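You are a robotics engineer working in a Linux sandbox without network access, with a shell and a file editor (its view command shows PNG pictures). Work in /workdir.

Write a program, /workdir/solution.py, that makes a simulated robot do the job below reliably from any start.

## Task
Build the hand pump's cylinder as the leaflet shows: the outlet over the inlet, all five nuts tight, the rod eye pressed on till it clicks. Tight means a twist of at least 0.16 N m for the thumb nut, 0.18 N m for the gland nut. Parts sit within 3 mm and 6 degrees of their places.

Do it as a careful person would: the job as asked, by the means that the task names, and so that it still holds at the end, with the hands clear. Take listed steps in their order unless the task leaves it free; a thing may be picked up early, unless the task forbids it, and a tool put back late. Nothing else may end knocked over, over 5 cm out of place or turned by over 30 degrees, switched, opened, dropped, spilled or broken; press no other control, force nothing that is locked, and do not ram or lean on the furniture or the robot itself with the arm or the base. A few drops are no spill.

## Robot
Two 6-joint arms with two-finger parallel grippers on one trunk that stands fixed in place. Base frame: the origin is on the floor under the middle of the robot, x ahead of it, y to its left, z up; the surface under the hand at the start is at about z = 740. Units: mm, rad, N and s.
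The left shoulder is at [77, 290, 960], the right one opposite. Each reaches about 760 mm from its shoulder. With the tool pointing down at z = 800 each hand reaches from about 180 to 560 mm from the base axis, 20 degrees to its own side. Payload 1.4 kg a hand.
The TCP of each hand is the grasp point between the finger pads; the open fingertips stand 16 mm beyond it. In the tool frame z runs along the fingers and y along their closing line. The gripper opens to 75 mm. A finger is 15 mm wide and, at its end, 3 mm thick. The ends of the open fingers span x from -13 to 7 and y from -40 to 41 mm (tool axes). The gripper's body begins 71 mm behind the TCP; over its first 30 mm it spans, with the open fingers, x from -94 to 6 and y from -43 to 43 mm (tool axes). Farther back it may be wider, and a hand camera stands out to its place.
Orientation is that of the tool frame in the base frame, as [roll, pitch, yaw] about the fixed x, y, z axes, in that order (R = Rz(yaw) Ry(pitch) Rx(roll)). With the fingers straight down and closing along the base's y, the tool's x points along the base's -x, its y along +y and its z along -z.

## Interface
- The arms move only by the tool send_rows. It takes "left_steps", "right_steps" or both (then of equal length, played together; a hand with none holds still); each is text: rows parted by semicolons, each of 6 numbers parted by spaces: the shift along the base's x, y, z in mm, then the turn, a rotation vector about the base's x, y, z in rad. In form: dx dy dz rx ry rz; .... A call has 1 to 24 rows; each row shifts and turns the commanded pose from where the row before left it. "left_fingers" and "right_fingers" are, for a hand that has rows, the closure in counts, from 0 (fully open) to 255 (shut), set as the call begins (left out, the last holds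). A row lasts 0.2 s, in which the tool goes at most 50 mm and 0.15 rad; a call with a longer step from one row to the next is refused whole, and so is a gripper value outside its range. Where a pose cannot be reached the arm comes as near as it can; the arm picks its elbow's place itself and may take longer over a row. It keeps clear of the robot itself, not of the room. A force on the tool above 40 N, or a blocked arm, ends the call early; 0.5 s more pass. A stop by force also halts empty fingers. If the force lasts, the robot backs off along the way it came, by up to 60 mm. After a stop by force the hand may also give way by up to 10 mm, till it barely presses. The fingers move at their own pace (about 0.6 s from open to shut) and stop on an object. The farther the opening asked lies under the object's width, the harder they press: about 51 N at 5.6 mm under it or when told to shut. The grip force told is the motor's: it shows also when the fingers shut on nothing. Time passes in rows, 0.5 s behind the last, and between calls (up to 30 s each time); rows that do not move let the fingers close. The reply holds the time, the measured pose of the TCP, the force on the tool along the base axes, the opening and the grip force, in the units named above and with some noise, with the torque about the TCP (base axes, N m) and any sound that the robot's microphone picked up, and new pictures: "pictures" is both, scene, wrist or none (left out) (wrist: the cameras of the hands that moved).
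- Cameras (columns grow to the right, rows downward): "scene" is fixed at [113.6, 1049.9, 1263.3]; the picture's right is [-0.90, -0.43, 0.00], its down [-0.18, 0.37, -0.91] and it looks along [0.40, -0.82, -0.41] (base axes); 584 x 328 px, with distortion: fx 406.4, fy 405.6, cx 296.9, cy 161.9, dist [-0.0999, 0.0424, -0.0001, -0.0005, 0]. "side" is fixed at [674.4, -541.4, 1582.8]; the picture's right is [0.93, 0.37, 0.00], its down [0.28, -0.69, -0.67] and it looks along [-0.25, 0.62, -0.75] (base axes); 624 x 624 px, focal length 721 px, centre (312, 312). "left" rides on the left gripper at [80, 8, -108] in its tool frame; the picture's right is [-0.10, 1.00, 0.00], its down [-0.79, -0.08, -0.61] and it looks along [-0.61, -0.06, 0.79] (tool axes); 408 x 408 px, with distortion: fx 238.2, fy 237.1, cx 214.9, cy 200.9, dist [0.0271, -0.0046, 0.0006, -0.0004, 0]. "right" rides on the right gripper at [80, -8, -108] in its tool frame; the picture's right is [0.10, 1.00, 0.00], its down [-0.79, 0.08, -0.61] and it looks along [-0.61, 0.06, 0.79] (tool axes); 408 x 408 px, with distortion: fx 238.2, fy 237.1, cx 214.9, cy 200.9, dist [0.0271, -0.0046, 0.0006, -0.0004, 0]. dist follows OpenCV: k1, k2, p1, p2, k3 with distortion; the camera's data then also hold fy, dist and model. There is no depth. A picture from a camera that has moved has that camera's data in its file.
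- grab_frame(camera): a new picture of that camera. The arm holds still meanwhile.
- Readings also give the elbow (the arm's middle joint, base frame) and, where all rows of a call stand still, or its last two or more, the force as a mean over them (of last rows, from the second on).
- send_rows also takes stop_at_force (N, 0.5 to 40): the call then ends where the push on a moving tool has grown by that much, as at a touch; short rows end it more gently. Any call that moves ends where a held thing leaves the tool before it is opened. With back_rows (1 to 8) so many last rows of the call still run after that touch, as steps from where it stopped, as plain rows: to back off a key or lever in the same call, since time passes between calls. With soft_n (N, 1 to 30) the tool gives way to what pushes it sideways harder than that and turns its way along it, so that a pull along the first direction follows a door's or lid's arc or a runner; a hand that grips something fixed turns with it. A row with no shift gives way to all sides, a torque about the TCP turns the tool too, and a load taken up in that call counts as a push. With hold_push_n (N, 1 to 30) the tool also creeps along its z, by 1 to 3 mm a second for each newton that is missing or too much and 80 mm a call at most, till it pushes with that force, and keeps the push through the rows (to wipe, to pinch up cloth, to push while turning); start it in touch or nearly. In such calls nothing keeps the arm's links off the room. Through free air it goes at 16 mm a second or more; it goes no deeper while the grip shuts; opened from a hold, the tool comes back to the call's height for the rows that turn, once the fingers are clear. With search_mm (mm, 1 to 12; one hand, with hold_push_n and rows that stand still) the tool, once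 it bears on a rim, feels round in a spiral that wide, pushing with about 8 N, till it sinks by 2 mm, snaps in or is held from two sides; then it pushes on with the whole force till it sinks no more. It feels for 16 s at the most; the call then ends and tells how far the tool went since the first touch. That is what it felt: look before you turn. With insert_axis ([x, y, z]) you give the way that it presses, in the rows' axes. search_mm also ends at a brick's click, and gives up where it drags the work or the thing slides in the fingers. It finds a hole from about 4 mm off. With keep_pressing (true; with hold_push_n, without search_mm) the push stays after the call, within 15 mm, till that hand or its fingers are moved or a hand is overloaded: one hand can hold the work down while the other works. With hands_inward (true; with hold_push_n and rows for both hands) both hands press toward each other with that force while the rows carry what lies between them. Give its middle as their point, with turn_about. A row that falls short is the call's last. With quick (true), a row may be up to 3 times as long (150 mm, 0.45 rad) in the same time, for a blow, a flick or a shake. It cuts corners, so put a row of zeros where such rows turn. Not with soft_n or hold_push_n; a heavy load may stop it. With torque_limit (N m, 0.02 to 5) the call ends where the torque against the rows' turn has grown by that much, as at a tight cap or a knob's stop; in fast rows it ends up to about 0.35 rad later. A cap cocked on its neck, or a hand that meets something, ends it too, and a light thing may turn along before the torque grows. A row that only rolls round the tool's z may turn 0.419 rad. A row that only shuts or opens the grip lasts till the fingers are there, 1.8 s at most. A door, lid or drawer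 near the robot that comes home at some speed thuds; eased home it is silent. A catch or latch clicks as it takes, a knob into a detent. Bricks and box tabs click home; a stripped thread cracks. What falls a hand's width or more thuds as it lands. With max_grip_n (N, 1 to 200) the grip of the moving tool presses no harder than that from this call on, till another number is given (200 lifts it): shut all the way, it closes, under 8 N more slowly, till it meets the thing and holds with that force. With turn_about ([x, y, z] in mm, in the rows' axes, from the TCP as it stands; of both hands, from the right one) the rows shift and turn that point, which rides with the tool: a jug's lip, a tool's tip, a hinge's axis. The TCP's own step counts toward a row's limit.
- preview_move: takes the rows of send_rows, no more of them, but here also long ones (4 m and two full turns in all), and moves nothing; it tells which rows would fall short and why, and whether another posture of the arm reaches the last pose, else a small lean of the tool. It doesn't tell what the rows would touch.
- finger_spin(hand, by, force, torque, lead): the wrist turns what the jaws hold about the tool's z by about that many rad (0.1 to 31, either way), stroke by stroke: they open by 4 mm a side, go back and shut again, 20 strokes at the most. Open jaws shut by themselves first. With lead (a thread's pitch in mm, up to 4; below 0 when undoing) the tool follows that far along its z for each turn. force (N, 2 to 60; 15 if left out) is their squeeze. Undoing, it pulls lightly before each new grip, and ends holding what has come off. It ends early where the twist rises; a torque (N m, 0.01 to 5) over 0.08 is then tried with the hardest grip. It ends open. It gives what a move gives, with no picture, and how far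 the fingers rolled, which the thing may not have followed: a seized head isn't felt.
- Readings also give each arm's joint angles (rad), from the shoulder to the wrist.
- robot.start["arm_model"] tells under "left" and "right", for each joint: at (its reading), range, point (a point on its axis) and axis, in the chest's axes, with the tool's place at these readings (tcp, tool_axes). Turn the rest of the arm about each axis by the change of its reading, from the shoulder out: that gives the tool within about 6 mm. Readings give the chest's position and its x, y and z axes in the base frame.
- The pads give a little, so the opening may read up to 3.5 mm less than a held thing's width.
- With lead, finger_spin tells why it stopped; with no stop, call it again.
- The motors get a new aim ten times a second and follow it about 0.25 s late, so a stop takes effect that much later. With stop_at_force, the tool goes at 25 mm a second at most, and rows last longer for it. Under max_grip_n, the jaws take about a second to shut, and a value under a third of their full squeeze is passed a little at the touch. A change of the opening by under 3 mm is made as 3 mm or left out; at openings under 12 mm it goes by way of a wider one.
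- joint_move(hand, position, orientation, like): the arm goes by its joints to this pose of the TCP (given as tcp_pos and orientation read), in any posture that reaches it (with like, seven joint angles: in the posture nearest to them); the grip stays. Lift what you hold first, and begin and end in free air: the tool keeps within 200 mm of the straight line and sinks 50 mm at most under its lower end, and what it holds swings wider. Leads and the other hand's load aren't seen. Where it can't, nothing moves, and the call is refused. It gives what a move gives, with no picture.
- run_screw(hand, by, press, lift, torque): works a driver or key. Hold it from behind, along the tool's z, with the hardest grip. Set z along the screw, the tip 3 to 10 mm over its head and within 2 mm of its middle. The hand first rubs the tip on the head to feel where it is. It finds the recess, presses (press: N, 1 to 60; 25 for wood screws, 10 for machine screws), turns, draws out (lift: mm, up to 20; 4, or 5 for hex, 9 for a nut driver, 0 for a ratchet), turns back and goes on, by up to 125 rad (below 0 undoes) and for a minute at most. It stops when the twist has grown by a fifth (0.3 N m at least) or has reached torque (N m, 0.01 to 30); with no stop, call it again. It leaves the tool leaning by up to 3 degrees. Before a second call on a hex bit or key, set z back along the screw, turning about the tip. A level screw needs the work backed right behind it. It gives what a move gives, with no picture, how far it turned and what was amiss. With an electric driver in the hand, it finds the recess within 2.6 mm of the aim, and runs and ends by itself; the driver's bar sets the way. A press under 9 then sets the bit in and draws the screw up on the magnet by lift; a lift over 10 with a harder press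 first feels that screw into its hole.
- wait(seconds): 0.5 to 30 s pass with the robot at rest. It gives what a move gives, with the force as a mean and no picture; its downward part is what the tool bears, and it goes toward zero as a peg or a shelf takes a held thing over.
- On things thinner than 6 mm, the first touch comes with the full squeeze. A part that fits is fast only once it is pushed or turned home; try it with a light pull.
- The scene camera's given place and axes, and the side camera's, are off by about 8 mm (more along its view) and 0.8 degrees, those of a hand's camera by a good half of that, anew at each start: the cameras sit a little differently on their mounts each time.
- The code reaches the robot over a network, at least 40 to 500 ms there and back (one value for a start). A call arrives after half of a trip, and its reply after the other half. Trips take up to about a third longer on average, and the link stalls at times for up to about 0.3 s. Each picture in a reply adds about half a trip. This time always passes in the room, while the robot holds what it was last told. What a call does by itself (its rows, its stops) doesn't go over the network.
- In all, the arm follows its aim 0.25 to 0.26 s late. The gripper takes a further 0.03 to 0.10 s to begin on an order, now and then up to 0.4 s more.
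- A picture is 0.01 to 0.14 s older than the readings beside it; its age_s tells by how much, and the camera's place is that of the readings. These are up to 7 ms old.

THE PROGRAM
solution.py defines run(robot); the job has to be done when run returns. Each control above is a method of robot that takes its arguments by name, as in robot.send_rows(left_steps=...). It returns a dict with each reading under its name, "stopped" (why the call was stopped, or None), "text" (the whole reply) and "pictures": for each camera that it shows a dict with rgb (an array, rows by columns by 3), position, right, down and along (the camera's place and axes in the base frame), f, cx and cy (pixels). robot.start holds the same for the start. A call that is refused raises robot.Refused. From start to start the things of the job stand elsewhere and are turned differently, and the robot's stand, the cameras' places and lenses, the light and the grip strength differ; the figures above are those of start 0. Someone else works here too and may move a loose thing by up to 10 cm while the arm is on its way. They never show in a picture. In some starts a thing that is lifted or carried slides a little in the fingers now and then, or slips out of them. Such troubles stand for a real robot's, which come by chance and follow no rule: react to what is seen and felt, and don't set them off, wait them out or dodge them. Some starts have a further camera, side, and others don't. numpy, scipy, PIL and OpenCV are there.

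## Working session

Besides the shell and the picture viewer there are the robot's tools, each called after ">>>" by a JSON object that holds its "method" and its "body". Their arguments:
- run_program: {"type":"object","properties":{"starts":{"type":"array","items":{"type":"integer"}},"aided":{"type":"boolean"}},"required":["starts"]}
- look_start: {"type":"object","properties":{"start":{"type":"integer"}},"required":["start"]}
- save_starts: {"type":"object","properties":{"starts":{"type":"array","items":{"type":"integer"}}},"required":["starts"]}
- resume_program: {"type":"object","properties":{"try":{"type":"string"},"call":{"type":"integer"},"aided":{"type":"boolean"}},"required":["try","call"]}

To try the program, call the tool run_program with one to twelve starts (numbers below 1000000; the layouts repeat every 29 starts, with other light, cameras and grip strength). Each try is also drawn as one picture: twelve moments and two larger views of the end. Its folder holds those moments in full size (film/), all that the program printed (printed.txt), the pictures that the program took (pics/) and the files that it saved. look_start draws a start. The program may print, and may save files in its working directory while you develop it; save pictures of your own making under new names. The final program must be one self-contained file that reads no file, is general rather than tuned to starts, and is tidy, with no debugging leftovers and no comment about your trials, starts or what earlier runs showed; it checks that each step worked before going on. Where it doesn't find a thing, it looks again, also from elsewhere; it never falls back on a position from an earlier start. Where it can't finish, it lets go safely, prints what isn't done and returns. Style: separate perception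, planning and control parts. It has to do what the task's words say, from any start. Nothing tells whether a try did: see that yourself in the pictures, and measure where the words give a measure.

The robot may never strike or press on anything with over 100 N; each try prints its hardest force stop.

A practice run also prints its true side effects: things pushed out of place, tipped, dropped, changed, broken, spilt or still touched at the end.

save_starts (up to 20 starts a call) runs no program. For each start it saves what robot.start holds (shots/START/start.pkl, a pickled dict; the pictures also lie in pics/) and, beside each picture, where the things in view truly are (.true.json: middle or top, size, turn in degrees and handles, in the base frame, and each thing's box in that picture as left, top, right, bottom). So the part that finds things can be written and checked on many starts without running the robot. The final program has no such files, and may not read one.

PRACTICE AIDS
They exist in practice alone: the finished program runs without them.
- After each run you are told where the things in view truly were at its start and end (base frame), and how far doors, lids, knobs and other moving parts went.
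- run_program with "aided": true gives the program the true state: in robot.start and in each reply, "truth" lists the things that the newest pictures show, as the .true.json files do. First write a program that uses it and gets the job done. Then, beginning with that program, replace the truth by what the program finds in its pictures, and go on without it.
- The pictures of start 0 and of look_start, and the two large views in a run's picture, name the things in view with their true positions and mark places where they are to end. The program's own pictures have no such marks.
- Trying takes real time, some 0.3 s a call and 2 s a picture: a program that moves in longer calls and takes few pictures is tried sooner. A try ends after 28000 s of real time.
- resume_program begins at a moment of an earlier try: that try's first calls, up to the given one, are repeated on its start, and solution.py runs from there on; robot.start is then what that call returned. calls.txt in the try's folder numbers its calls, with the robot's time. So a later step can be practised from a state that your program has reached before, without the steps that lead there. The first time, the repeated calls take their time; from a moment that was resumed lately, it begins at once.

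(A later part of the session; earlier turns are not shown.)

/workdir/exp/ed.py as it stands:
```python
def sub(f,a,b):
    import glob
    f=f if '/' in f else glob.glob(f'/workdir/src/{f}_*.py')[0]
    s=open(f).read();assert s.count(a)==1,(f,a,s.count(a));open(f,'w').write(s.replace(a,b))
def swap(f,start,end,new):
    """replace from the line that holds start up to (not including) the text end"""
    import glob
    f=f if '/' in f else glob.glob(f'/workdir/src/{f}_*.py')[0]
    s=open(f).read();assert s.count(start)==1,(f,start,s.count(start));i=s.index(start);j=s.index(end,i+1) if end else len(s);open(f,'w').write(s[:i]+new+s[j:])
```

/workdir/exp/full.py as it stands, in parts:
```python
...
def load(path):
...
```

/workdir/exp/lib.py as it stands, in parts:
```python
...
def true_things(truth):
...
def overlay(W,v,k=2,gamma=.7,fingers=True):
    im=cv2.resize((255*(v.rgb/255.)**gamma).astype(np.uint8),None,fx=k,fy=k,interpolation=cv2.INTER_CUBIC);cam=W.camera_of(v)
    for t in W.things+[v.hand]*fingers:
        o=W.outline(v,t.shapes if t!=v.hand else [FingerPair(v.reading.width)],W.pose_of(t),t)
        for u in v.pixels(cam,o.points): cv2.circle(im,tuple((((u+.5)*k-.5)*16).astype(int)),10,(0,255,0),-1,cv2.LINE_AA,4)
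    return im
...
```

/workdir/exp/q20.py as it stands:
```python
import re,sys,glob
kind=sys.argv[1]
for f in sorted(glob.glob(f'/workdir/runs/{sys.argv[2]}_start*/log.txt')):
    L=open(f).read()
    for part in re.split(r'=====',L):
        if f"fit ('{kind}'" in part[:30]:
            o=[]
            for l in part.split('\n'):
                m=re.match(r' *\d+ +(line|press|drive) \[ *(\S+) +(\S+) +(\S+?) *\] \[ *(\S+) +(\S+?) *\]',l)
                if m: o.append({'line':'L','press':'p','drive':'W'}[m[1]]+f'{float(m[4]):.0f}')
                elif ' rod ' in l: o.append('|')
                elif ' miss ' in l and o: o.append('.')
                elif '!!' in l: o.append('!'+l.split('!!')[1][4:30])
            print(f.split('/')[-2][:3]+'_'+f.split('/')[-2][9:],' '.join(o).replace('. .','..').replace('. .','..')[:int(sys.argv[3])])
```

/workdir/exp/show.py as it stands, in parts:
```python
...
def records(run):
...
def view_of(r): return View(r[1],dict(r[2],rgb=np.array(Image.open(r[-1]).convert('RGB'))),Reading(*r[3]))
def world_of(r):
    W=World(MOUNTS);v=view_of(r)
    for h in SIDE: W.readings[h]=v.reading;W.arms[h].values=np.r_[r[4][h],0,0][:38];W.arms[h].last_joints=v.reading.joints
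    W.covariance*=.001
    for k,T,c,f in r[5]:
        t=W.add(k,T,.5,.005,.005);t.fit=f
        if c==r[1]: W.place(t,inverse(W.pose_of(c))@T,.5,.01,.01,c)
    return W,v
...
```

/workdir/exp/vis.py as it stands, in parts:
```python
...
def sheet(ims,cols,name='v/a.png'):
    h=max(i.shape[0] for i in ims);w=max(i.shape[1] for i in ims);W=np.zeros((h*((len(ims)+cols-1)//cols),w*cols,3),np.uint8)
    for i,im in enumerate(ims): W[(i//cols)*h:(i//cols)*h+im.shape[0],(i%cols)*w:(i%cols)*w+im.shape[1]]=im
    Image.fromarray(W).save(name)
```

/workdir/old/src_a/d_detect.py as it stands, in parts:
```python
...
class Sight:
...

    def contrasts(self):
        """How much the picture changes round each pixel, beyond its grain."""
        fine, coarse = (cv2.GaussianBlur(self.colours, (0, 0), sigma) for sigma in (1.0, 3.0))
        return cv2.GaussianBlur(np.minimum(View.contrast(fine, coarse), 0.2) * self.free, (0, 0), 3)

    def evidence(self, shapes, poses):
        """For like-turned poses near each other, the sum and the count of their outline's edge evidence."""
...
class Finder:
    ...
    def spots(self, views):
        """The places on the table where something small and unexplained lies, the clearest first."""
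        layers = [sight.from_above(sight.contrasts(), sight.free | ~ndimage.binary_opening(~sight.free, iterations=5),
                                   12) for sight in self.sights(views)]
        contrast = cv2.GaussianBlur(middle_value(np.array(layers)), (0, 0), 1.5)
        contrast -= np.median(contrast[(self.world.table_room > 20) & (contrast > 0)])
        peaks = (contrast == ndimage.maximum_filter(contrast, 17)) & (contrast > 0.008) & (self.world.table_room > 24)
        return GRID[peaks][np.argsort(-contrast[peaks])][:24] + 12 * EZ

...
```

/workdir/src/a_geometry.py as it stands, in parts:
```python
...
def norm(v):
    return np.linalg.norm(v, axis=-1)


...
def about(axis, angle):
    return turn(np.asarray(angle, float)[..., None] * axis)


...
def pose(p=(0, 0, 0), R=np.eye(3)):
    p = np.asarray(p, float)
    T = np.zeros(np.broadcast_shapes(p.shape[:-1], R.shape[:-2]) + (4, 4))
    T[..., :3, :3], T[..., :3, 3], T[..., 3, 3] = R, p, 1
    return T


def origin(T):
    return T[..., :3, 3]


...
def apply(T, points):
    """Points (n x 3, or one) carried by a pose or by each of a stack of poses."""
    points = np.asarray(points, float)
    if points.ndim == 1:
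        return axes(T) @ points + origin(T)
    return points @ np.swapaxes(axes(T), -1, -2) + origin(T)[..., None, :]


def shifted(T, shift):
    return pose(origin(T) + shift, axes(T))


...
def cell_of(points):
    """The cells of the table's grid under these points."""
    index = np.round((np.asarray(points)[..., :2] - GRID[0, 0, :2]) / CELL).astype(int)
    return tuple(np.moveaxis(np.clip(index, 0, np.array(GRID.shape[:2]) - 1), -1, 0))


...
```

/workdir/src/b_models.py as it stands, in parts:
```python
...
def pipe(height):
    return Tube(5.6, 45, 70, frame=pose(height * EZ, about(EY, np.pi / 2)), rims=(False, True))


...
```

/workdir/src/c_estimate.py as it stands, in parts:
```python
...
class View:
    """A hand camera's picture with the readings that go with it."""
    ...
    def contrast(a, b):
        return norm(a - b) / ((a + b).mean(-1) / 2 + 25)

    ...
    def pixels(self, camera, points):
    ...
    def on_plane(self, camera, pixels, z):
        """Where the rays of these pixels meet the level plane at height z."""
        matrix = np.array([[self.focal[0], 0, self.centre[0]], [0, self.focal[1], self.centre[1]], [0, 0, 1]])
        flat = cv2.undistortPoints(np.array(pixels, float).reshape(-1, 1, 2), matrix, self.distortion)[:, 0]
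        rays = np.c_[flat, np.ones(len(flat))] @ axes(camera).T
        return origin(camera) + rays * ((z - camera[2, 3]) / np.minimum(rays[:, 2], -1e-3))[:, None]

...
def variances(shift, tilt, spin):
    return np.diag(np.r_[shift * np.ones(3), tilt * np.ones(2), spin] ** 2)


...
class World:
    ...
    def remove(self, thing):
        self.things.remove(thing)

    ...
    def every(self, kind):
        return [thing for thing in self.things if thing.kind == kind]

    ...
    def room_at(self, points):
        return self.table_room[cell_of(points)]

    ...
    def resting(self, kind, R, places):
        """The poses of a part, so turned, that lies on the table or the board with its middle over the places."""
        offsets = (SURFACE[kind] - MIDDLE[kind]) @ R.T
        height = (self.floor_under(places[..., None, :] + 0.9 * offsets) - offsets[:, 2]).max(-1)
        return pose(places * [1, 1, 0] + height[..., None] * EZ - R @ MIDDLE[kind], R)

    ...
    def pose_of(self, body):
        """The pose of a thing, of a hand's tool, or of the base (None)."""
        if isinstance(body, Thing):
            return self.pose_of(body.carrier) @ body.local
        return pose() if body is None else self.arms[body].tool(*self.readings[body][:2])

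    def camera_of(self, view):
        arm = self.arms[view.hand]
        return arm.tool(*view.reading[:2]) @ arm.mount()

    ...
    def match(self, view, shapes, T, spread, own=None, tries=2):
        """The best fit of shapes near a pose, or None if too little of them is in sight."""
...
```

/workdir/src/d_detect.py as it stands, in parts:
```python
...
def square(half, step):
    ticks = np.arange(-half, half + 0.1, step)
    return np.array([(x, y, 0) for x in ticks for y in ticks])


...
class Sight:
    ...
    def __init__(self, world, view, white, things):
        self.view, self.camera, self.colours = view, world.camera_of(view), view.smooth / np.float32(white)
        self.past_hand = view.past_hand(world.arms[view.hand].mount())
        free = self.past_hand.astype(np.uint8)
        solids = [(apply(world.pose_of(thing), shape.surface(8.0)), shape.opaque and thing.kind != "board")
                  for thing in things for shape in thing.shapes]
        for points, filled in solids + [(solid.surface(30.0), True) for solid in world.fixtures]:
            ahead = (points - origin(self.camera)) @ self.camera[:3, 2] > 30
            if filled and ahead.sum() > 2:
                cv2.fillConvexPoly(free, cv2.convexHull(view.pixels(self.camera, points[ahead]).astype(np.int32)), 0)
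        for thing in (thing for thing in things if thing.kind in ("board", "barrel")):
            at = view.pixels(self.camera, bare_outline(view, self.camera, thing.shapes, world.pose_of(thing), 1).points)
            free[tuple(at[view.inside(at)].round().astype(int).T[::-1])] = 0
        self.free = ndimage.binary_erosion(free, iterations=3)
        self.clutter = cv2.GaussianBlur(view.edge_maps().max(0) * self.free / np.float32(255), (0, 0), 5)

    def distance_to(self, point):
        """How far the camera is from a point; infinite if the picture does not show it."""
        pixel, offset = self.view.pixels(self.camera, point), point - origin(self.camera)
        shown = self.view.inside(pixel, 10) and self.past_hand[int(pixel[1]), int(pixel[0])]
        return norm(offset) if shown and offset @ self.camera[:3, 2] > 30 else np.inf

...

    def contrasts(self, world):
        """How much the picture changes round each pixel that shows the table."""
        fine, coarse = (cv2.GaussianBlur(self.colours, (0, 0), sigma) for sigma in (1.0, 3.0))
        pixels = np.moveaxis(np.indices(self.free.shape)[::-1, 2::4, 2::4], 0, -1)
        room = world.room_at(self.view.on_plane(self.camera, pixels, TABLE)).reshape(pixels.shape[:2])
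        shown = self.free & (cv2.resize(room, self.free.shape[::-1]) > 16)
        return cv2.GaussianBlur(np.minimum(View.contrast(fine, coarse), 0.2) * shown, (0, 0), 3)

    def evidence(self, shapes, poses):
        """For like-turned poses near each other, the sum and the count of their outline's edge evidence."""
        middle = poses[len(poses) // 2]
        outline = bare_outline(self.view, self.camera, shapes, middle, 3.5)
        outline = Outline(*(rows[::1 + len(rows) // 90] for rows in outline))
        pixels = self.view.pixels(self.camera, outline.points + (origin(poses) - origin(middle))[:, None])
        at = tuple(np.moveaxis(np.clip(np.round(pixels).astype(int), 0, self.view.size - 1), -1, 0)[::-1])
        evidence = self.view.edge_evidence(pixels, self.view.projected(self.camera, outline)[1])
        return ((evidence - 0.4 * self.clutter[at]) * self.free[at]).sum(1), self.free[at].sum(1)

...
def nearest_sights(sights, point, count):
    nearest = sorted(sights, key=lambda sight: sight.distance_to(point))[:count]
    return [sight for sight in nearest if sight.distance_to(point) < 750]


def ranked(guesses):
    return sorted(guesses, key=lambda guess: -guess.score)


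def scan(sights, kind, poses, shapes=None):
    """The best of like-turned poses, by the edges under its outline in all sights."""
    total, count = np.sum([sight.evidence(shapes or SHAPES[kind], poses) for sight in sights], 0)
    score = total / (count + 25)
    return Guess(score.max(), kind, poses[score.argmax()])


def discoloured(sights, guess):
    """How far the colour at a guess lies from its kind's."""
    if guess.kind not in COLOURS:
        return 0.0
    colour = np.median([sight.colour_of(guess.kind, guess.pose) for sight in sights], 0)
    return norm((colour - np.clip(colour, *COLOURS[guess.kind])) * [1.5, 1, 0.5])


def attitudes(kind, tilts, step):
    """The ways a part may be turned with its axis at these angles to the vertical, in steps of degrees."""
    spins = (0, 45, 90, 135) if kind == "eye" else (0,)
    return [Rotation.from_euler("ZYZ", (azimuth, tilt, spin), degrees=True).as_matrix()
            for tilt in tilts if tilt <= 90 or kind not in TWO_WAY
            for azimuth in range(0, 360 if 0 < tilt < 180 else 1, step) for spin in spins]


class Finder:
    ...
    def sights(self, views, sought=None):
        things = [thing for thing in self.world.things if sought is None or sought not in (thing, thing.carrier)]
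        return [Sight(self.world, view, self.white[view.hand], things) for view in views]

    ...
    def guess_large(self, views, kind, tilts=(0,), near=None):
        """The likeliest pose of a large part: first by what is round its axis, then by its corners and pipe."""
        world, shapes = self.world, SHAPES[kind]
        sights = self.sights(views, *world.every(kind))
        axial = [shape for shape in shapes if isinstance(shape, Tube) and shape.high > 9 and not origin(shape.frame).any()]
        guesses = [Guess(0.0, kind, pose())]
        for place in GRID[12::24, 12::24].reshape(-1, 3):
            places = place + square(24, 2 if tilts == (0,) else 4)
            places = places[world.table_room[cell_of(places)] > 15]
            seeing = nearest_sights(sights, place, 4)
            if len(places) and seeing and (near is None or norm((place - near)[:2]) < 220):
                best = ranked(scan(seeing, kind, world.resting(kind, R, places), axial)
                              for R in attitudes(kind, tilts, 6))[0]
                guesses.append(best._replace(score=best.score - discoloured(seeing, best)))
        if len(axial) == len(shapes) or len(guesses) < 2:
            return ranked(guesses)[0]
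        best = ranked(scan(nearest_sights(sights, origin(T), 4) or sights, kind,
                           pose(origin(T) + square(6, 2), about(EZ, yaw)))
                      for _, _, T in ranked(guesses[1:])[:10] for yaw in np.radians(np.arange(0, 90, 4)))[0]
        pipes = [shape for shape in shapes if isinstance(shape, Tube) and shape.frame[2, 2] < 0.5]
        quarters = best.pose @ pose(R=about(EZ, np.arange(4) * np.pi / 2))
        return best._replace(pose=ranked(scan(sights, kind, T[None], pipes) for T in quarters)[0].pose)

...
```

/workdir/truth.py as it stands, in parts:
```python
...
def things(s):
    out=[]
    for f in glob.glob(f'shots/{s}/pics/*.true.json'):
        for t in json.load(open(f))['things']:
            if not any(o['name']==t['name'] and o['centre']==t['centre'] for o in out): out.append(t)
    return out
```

```bash
cd /workdir/exp; export OMP_NUM_THREADS=1; sed -n '/    def sights/,/    def balance/p;/    def enter/,/    def guess_large/p;/    def spots/,$p' ../src/d_detect.py; python - <<'E'
from show import *
R=[r for r in records('041_start27') if 225<=r[0]<=232];ims=[]
for r in R:
    W,v=world_of(r);im=overlay(W,v,1,fingers=False);u=v.pixels(W.camera_of(v),np.array([576,118,767.])).astype(int);cv2.circle(im,tuple(u),2,(255,0,0));cv2.putText(im,str(r[0]),(3,14),0,.5,(255,255,0));ims.append(im)
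print([t for k,P,t in true_things(R[1][6]) if k=='barrel'])
sheet(ims,3)
E
```

```text
    def sights(self, views, sought=None):
        things = [thing for thing in self.world.things if sought is None or sought not in (thing, thing.carrier)]
        return [Sight(self.world, view, self.white[view.hand], things) for view in views]

    def review(self, views, things):
        """Learns from earlier views of these things; gives their fits."""
        present, fits = dict(self.world.readings), []
        for view in views:
            self.world.note(view.hand, view.reading)
            fits += [self.world.measure(view, thing) for thing in things]
        for hand, reading in present.items():
            self.world.note(hand, reading)
        return [fit for fit in fits if fit]

    def balance(self, views):
    def enter(self, views, guess):
        """Adds a thing to the world; one that is near a resting pose is taken to be in it."""
        world, kind, T = self.world, guess.kind, guess.pose
        axis, middle = T[:3, 2], apply(T, MIDDLE[kind])
        rest = min(np.radians(RESTS.get(kind, (0,))), key=lambda tilt: abs(tilt - tilt_of(T)))
        flat = abs(rest - tilt_of(T)) < (0.1 if abs(world.off_board(middle)) < 16 else 0.2) and kind != "eye"
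        if flat:
            R = turn_between(axis, unit(axis * [1, 1, 0]) * np.sin(rest) + EZ * np.cos(rest)) @ axes(T)
            T = world.resting(kind, R, middle)
            if middle[2] > apply(T, MIDDLE[kind])[2] + 4:
                T = pose(middle - R @ MIDDLE[kind], R)
        thing = world.add(kind, T, [2, 2, 0.3 if flat and kind not in SEALS else 0.8], 0.002 if flat else 0.06, 0.05)
        thing.score = guess.score
        self.review(views, [thing])
        if kind in SEALS and world.off_board(middle) < 0:
            world.pegs.append(apply(thing.local, 1.5 * thing.surface))
        return thing

    def guess_large(self, views, kind, tilts=(0,), near=None):
    def spots(self, views):
        """The places on the table where something small and unexplained lies, the clearest first."""
        world = self.world
        layers = [sight.from_above(sight.contrasts(world), ~ndimage.binary_opening(~sight.free, iterations=5), 12)
                  for sight in self.sights(views)]
        contrast = cv2.GaussianBlur(middle_value(layers), (0, 0), 1.5)
        usable = (world.table_room > 14) & (np.minimum(*(reach_of(hand, GRID) for hand in SIDE)) < 780)
        contrast -= np.median(contrast[usable & (contrast > 0)])
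        peaks = (contrast == ndimage.maximum_filter(contrast, 17)) & (contrast > 0.006) & usable
        return GRID[peaks][np.argsort(-contrast[peaks])][:32] + 12 * EZ

    def explained(self, place):
        return any(norm((apply(self.world.pose_of(thing), thing.surface) - place)[:, :2]).min() < 8
                   or norm((self.world.middle_of(thing) - place)[:2]) < np.ptp(thing.surface[:, 1]) / 2
                   for thing in self.world.things if thing.kind != "board" and thing.carrier is None)

    def settled(self, sights, guess):
        """A guess fitted to all sights at once, and scored by how much of its outline then lies on edges."""
        T, shapes = guess.pose, SHAPES[guess.kind]
        for shift, tilt in ((2.0, 0.15), (1.0, 0.08), (0.7, 0.04), (0.5, 0.02)):
            pivot, spread = apply(T, MIDDLE[guess.kind]), np.diag([shift] * 3 + [tilt] * 3) ** 2
            outlines = [(sight, self.world.outline(sight.view, shapes, T, spacing=2.0)) for sight in sights]
            fits = [refined(sight.view, sight.camera, outline, pivot, spread, np.zeros(6))
                    for sight, outline in outlines if len(outline.points) > 8]
            information, pull = np.linalg.inv(spread), np.zeros(6)
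            for fit in fits:
                damping = np.linalg.inv(np.eye(6) + fit.information @ np.diag([0.25] * 3 + [0] * 3))
                information, pull = information + damping @ fit.information, pull + damping @ fit.pull
            T = nudged(pose(pivot), np.linalg.solve(information, pull)) @ pose(-pivot) @ T
        score = sum(fit.quality * fit.count for fit in fits) / (sum(fit.count for fit in fits) + 15 * len(sights))
        if guess.kind == "ball":
            glints = [sight.view.glint(sight.view.pixels(sight.camera, pivot + square(5, 0.5))) for sight in sights]
            score += 2 * np.minimum(glints, 0.07).mean() - 0.05
        return Guess(score - discoloured(sights, guess._replace(pose=T)), guess.kind, T)

    def guess_small(self, views, place):
        """The likeliest small part and its pose at a place."""
        world, guesses = self.world, [Guess(0.0, None, None)]
        views = sorted(views, key=lambda view: norm(origin(world.camera_of(view)) - place)
                       + 1000 * ~view.inside(view.pixels(world.camera_of(view), place)))
        sights = nearest_sights(self.sights(views[:7]), place, 3)
        for kind in set(PARTS) - set(LARGE) if sights else ():
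            poses = world.resting(kind, np.eye(3), place + square(30 if kind == "barrel seal" else 15, 1.5))
            first = ranked(scan(sights, kind, shifted(poses, lift * EZ)) for lift in (0, 4, 8))[0]
            if discoloured(sights, first) > 0.35:
                continue
            middle, tries = apply(first.pose, MIDDLE[kind]), [(first, 0.0)]
            if kind in RESTS:
                leaning = [(22, 45, 68), (112, 135, 158)] * int(abs(world.off_board(middle)) < 20)
                places = middle + square(9 if kind == "eye" else 6, 1.5)
                tries = [(guess, 0.02 * (len(tilts) > 1) + 0.02 * (tilts != ((90,) if kind == "eye" else (0,))))
                         for tilts in [(tilt,) for tilt in RESTS[kind]] + leaning
                         for guess in ranked(scan(sights, kind, world.resting(kind, R, places))
                                             for R in attitudes(kind, tilts, 20))[:4 if kind == "eye" else 1]]
            for guess, doubt in tries:
                guess = self.settled(sights, guess)
                guesses.append(guess._replace(score=guess.score - doubt))
        self.dbg = ranked(guesses)
        return ranked(guesses)[0]
[{'name': 'clear barrel', 'centre': [576.0, 118.0, 767.0], 'size': [54.0, 54.0, 115.0], 'yaw': 74.0, 'tilt': 90, 'foot_top_z': [732.0, 802.0]}]
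```

View /workdir/v/a.png

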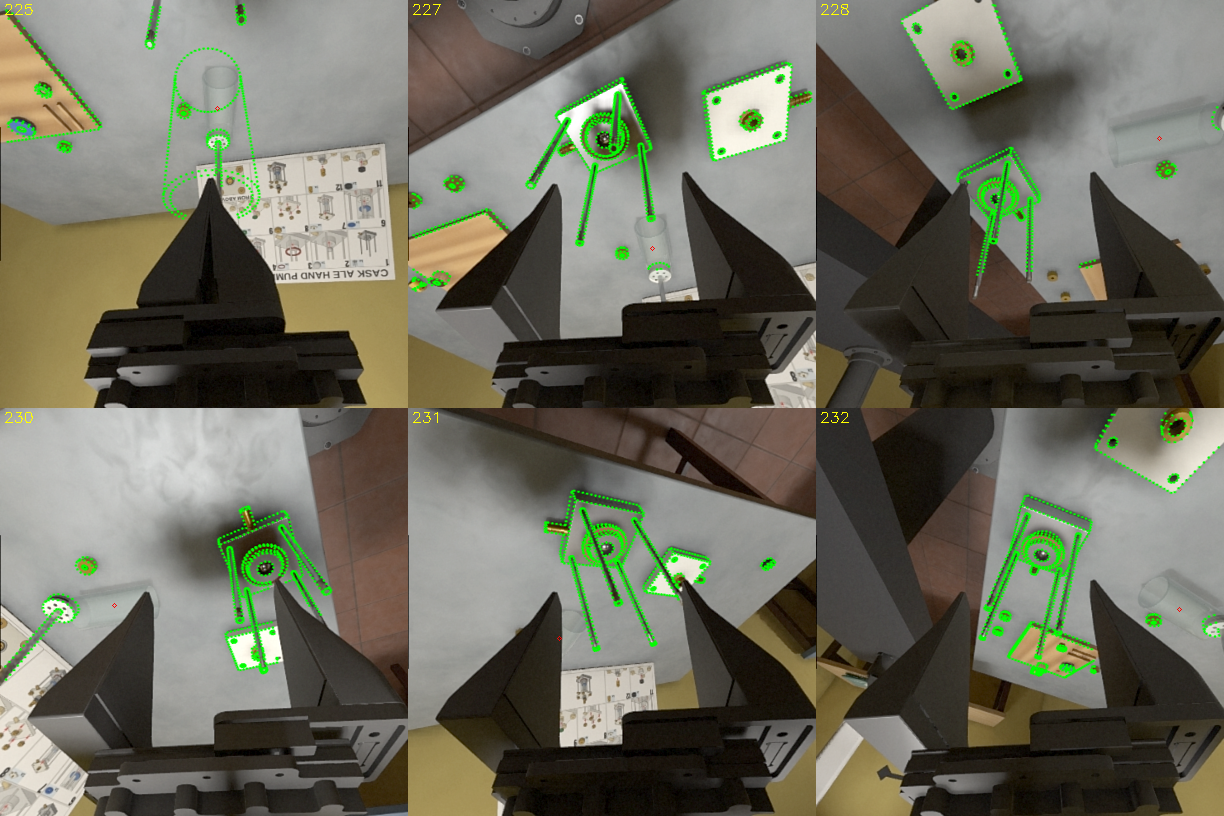

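```bash
cd /workdir/exp; export OMP_NUM_THREADS=1; cat > q37.py <<'E'
from full import *
from show import records,view_of
lib.log=lambda *a:None
CASES=[('041_start27',218,(226,230),(576,118,74)),('041_start27',218,(233,255),(576,118,74)),('041_start27',218,(258,281),(576,118,74)),('041_start26',None,(448,451),(380,544,None))]
def case(run,ck,ab,tr):
    cks=sorted(glob.glob(f'../runs/{run}/ck_*.pkl'),key=lambda p:int(p.split('_')[-1][:-4]))
    n,k,job=load(cks[-1]);W=job.world;W.remove(W.the('barrel'));R=[r for r in records(run) if ab[0]<=r[0]<=ab[1]]
    for h in SIDE: W.arms[h].values=R[-1][4][h].copy()
    t=[t for r in R for k,P,t in true_things(r[6]) if k=='barrel'][0]
    T=W.resting('barrel',about(EZ,np.radians(t['yaw']+90))@about(EY,np.pi/2),np.array(t['centre']))
    return job,[view_of(r) for r in R],T
if __name__=='__main__':
  for c in CASES:
    job,V,T=case(*c);W=job.world;F=job.finder;S=F.sights(V);m=apply(T,MIDDLE['barrel']);N=nearest_sights(S,m,4)
    best=ranked(scan(N,'barrel',W.resting('barrel',R,m+square(8,2))) for R in attitudes('barrel',(90,),3))[0];T=best.pose
    print(c[2],'true',best.score.round(2),apply(T,MIDDLE['barrel']),T[:2,2],discoloured(N,best).round(2),[(int(s.distance_to(m)),scan([s],'barrel',shifted(T,square(6,1))).score.round(2).item(),(W.match(s.view,SHAPES['barrel'],T,variances(2,.01,.03)) or Fit(*[0]*6)).quality.__round__(2).__float__(),round(s.view.grain,3)) for s in N])
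E
python q37.py
```

```text
(226, 230) true 0.13 [574.  114.  766.7] [-0.95  0.31] 0.0 [(349, 0.07, 0.13, 0.016), (386, 0.14, 0.32, 0.014), (435, 0.11, 0.32, 0.016)]
(233, 255) true 0.15 [578.  122.  766.7] [ 0.97 -0.26] 0.0 [(380, 0.19, 0.42, 0.012), (420, 0.1, 0.31, 0.012), (435, 0.1, 0.35, 0.014), (473, 0.12, 0.35, 0.015)]
(258, 281) true 0.16 [578.  122.  766.7] [ 0.97 -0.26] 0.0 [(377, 0.21, 0.47, 0.013), (378, 0.15, 0.42, 0.014), (403, 0.09, 0.24, 0.013), (415, 0.17, 0.45, 0.015)]
(448, 451) true 0.24 [338.  504.  766.7] [-0.71 -0.71] 0.05 [(296, 0.17, 0.42, 0.012), (298, 0.27, 0.56, 0.011)]
```

```bash
cd /workdir/exp; export OMP_NUM_THREADS=1; PYTHONPATH=. python - <<'E'
from ed import *
sub('d','''        self.clutter = cv2''','''        pixels = np.moveaxis(np.indices(free.shape)[::-1, 2::4, 2::4], 0, -1)
        room = world.room_at(view.on_plane(self.camera, pixels, TABLE)).reshape(pixels.shape[:2])
        self.on_table = self.free & (cv2.resize(room, free.shape[::-1]) > 16)
        self.clutter = cv2''')
swap('d','''    def contrasts(self, world)''','''    def evidence''','''    def contrasts(self):
        """How much the picture changes round each pixel that shows the table."""
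        fine, coarse = (cv2.GaussianBlur(self.colours, (0, 0), sigma) for sigma in (1.0, 3.0))
        return cv2.GaussianBlur(np.minimum(View.contrast(fine, coarse), 0.2) * self.on_table, (0, 0), 3)

''')
sub('d','sight.contrasts(world)','sight.contrasts()')
sub('d','''    def guess_large(self, views, kind, tilts=(0,), near=None):
        """The likeliest pose of a large part: first by what is round its axis, then by its corners and pipe."""
        world, shapes = self.world, SHAPES[kind]
        sights = self.sights(views, *world.every(kind))
        axial = [shape for shape in shapes if isinstance(shape, Tube) and shape.high > 9 and not origin(shape.frame).any()]
        guesses = [Guess(0.0, kind, pose())]
        for place in GRID[12::24, 12::24].reshape(-1, 3):
            places = place + square(24, 2 if tilts == (0,) else 4)
            places = places[world.table_room[cell_of(places)] > 15]
            seeing = nearest_sights(sights, place, 4)
            if len(places) and seeing and (near is None or norm((place - near)[:2]) < 220):
                best = ranked(scan(seeing, kind, world.resting(kind, R, places), axial)
                              for R in attitudes(kind, tilts, 6))[0]
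                guesses.append(best._replace(score=best.score - discoloured(seeing, best)))
        if len(axial) == len(shapes) or len(guesses) < 2:
            return ranked(guesses)[0]
''','''    def comb(self, sights, kind, shapes, tilt, near):
        """The best pose of a part's shapes in each square of the table, the likeliest first."""
        world, guesses = self.world, []
        for place in GRID[12::24, 12::24].reshape(-1, 3):
            places = place + square(24, 3 if tilt else 2)
            places, seeing = places[world.room_at(places) > 15], nearest_sights(sights, place, 4)
            if len(places) and seeing and (near is None or norm((place - near)[:2]) < (320 if tilt else 220)):
                best = ranked(scan(seeing, kind, world.resting(kind, R, places), shapes)
                              for R in attitudes(kind, (tilt,), 5))[0]
                guesses.append(best._replace(score=best.score - discoloured(seeing, best)))
        return ranked(guesses)

    def guess_fallen(self, views, kind, near):
        """The likely poses of a long part that has fallen over, apart from each other and from all other things."""
        world, sights, guesses = self.world, self.sights(views), []
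        for sight in sights:
            sight.free = sight.on_table
        taken = np.vstack([apply(world.pose_of(thing), thing.surface) for thing in world.things if thing.kind in LARGE]
                          + [np.zeros(3)])
        for guess in self.comb(sights, kind, SHAPES[kind], RESTS[kind][1], near):
            axis = apply(guess.pose, np.linspace(0.3, 1.7, 8)[:, None] * MIDDLE[kind])
            if KDTree(taken).query(axis)[0].min() > (18 if kind == "barrel" else 2):
                guesses.append(guess)
                taken = np.vstack([taken, axis])
        return guesses

    def guess_large(self, views, kind, near=None):
        """The likeliest pose of a large part that stands: by what is round its axis, then by its corners and pipe."""
        shapes, sights = SHAPES[kind], self.sights(views, *self.world.every(kind))
        axial = [shape for shape in shapes
                 if isinstance(shape, Tube) and shape.high > 9 and not origin(shape.frame).any()]
        guesses = self.comb(sights, kind, axial, 0, near)
        if len(axial) == len(shapes) or not guesses:
            return (guesses + [Guess(0.0, kind, pose())])[0]
''')
sub('d','ranked(guesses[1:])[:10]','guesses[:10]')
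sub('d','''for azimuth in range(0, 360 if 0 < tilt < 180 else 1, step) for spin in spins]''','''for azimuth in range(0, 1 if tilt in (0, 180) else 180 if kind == "barrel" else 360, step)
            for spin in spins]''')
E
grep -n "guess_large" ../src/*.py *.py | grep -v "^q[0-9]\|def "; cat > q38.py <<'E'
from q37 import *
for c in CASES:
    job,V,T=case(*c);m=apply(T,MIDDLE['barrel']);t0=time.time();G=job.finder.guess_fallen(V,'barrel',m+[-100,50,0] if len(V)<6 else None)
    print(c[2],m.round(),[(round(float(g.score),2),apply(g.pose,MIDDLE['barrel'])[:2].round().tolist()) for g in G[:5]],int(time.time()-t0))
E
python q38.py
```

```text
../src/g_hands.py:103:        guess = self.finder.guess_large(views, kind, (tilt,), near)
../src/g_hands.py:157:            guess = self.finder.guess_large(views, "foot", near=origin(foot.local))
d1.py:17:    for kind in LARGE: g=F.guess_large(V,kind);F.enter(V,g);sc+=f'{g.score*100:.0f} '
sv2.py:28:                g=F.guess_large(views,kind,(tilt,));c=[np.array(t['centre']) for k,P,t in T if k==kind];e=min([norm((apply(g.pose,MIDDLE[kind])-x)[:2]) for x in c]+[999]);o+=f' {kind}{tilt or ""} {g.score:.2f}'+(' ok' if e<25 else f' BAD{e:.0f}')
(226, 230) [576. 118. 767.] [(0.11, [574.0, 114.0]), (0.05, [619.0, 51.0]), (0.05, [286.0, -120.0]), (0.04, [340.0, 330.0]), (0.04, [508.0, 72.0])] 33
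(233, 255) [576. 118. 767.] [(0.19, [775.0, 312.0]), (0.14, [757.0, 153.0]), (0.14, [577.0, 123.0]), (0.12, [856.0, -78.0]), (0.12, [673.0, -558.0])] 132
(258, 281) [576. 118. 767.] [(0.13, [772.0, 315.0]), (0.13, [577.0, 123.0]), (0.11, [841.0, -381.0]), (0.11, [706.0, -576.0]), (0.09, [763.0, 168.0])] 157
(448, 451) [338. 504. 767.] [(0.2, [340.0, 504.0]), (0.13, [421.0, 585.0]), (0.08, [268.0, 543.0]), (0.06, [295.0, 288.0]), (0.06, [466.0, 324.0])] 25
```

```bash
cd /workdir/exp; cat > q39.py <<'E'
import re,sys,glob
kind,lim=sys.argv[1],float(sys.argv[2])
for f in sorted(glob.glob(f'/workdir/runs/{sys.argv[3]}_start*/log.txt')):
    for part in open(f).read().split('====='):
        if f"fit ('{kind}'" in part[:30]:
            R=[(float(m[2]),float(m[3]),float(m[4]),float(m[5]),m[6]) for m in re.finditer(r' (line|press|drive) \[ *(\S+) +(\S+) +(\S+?) *\] \[.*?\] \[.*?, .*?, (.*?)\] .*\n(?: *\d+ +force (\S+))?',part)]
            i=next((i for i,r in enumerate(R) if r[2]<lim and r[4]),None)
            if i: print(f.split('/')[-2].replace('start',''),' '.join(f"{r[2]:.1f}({r[0]:.0f},{r[1]:.0f})@{float(r[4] or -1):.0f}" for r in R[max(0,i-4):i+1]))
E
python q39.py 'gland seal' 197 '0[34][157]'; python q39.py barrel 36 '04[1]'; python q20.py buffer '0[34][157]' 70 | tr '\n' ';';  python q20.py eye '0[34][157]' 80 | tr '\n' ';'
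```

```text
035_2 204.0(1,2)@10 202.5(1,2)@14 200.4(1,2)@14 198.3(1,3)@14 193.8(1,3)@16
035_6 203.9(0,-1)@6 202.3(-0,-0)@10 201.0(0,-1)@10 200.8(-0,-0)@11 195.2(-0,-0)@16
037_10 204.3(-0,-1)@-1 204.4(0,0)@0 204.1(-1,0)@6 200.2(-1,-0)@10 194.6(-1,-0)@9
037_12 204.4(1,2)@0 204.0(-0,1)@6 201.9(-0,1)@10 199.1(-0,1)@10 195.6(-0,2)@11
037_17 203.6(1,2)@6 203.0(1,2)@10 200.5(1,3)@13 198.9(1,3)@13 194.1(1,3)@15
037_18 204.2(-0,1)@6 203.2(-0,1)@10 202.9(-0,1)@10 198.5(-0,1)@14 191.7(-1,2)@13
041_13 204.4(1,0)@-1 203.7(1,0)@0 203.8(1,0)@6 201.0(0,0)@10 195.8(0,1)@10
041_16 202.5(0,2)@10 201.0(1,2)@15 199.9(1,3)@15 199.6(1,3)@16 193.0(1,3)@20
041_21 204.7(2,-0)@0 204.4(2,1)@6 201.8(3,1)@10 199.1(3,1)@10 194.3(3,1)@11
041_23 202.7(1,-1)@10 201.0(1,-1)@14 199.5(1,-1)@14 197.4(1,-1)@15 192.6(1,-1)@16
041_24 204.5(1,1)@0 204.4(1,1)@6 201.4(2,2)@10 199.7(2,3)@9 196.3(2,2)@12
041_25 203.6(-0,2)@-1 203.6(-0,2)@0 203.5(-0,2)@6 199.2(-1,2)@10 193.1(-1,2)@9
041_28 203.2(1,-1)@0 203.1(0,-1)@6 202.7(0,-0)@10 198.3(-0,-0)@14 190.1(-0,-0)@13
041_13 40.6(0,-1)@0 40.2(-0,-0)@6 40.1(-0,-1)@10 37.1(0,-0)@14 32.0(0,-0)@13
041_16 40.0(-0,0)@0 40.0(-0,0)@6 39.5(-0,0)@10 39.0(-0,0)@14 33.4(-0,1)@17
041_17 38.6(0,-1)@-1 38.9(0,-1)@0 38.6(0,-1)@6 38.3(0,-1)@10 31.8(0,-1)@14
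041_20 39.9(-1,-0)@6 38.5(-0,-0)@10 38.6(-1,-1)@10 36.2(-0,0)@15 31.9(-0,0)@14
041_21 40.0(-1,1)@-1 36.7(0,0)@0 36.5(-0,0)@2 36.4(-0,1)@8 30.1(-0,1)@12
041_22 37.2(0,1)@-1 37.3(-0,1)@0 36.9(-0,1)@6 36.4(-0,1)@10 33.0(-0,1)@14
041_23 41.8(1,-1)@0 41.5(0,-1)@6 40.1(1,-1)@10 36.6(0,-1)@10 30.7(0,-0)@10
041_24 40.0(-0,-1)@-1 39.9(-0,-1)@0 40.0(-0,-2)@6 37.9(-0,-1)@10 34.4(0,-1)@10
041_25 42.9(0,1)@-1 42.6(-0,1)@-1 42.6(-0,1)@-1 35.1(-1,1)@-1 35.0(-0,1)@0
041_26 48.3(-1,5)@10 48.0(-1,5)@15 42.4(-1,6)@18 42.1(-0,15)@17 35.7(3,21)@23
041_28 39.8(0,-1)@-1 40.1(0,-1)@0 40.0(0,-1)@6 39.6(0,-1)@10 35.8(0,-0)@14
035_2 L203 p201 p196 p188 p183;035_6 L201 p191 p183;037_10 L204 p197 p191 p184;037_12 ! buffer cannot be reached  ...... ! buffer cannot be reached  ...... ;037_18 ! buffer was not gripped......... L206 p202 p196 p189 p185 p181;041_13 L204 p201 p198 p193 p183;041_16 L204 p200 p195 p186 p180;041_21 L202 p200 p195 p186 p184;041_22 ! buffer cannot be placed a . ! buffer cannot be placed a . ! buffer c;041_23 ! buffer is to be looked fo . ! buffer is to be looked fo .... L204 p1;041_24 L204 p199 p193 p183;041_25 L204 p195 p186 p183;041_28 L202 p195 p187 p181;035_2 ! lump is to be looked for  ..... ! eye cannot be reached as  ..... ! eye cannot;035_6 ! lump is to be looked for  ....... L200 p198 p197 p197 p195 p195 p195 p195 p195;037_10 L206 p206 W207 W207 ... L208 p206 W207 W206 ..... L207 p197 p198 p197 p197 p196;037_12 ! eye cannot be reached as  ........ L206 p200 p198 p198 p197 p198 p196;037_18 ! eye cannot be reached as  .... ! eye is to be looked for w ...... ! eye cannot;041_13 ! lump is to be looked for  ...... L204 p201 p198 p198 p198 p198 p197;041_16 L204 p203 p196 p196 p196 p195 p195 p194 p193;041_21 ! lump is to be looked for  .... L207 p206 W202 p197 p197 p197 p197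 p197 p196;041_23 ! lump is to be looked for  ... L205 p203 p198 p196 p196 p195 p194;041_24 L202 p201 p199 p199 p199 p199 p198;041_25 L204 p199 p199 p199 p199 p198 p198;041_28 ! lump is to be looked for  ... L204 p204 p196 p196 p195 p195 p195 p194;
```

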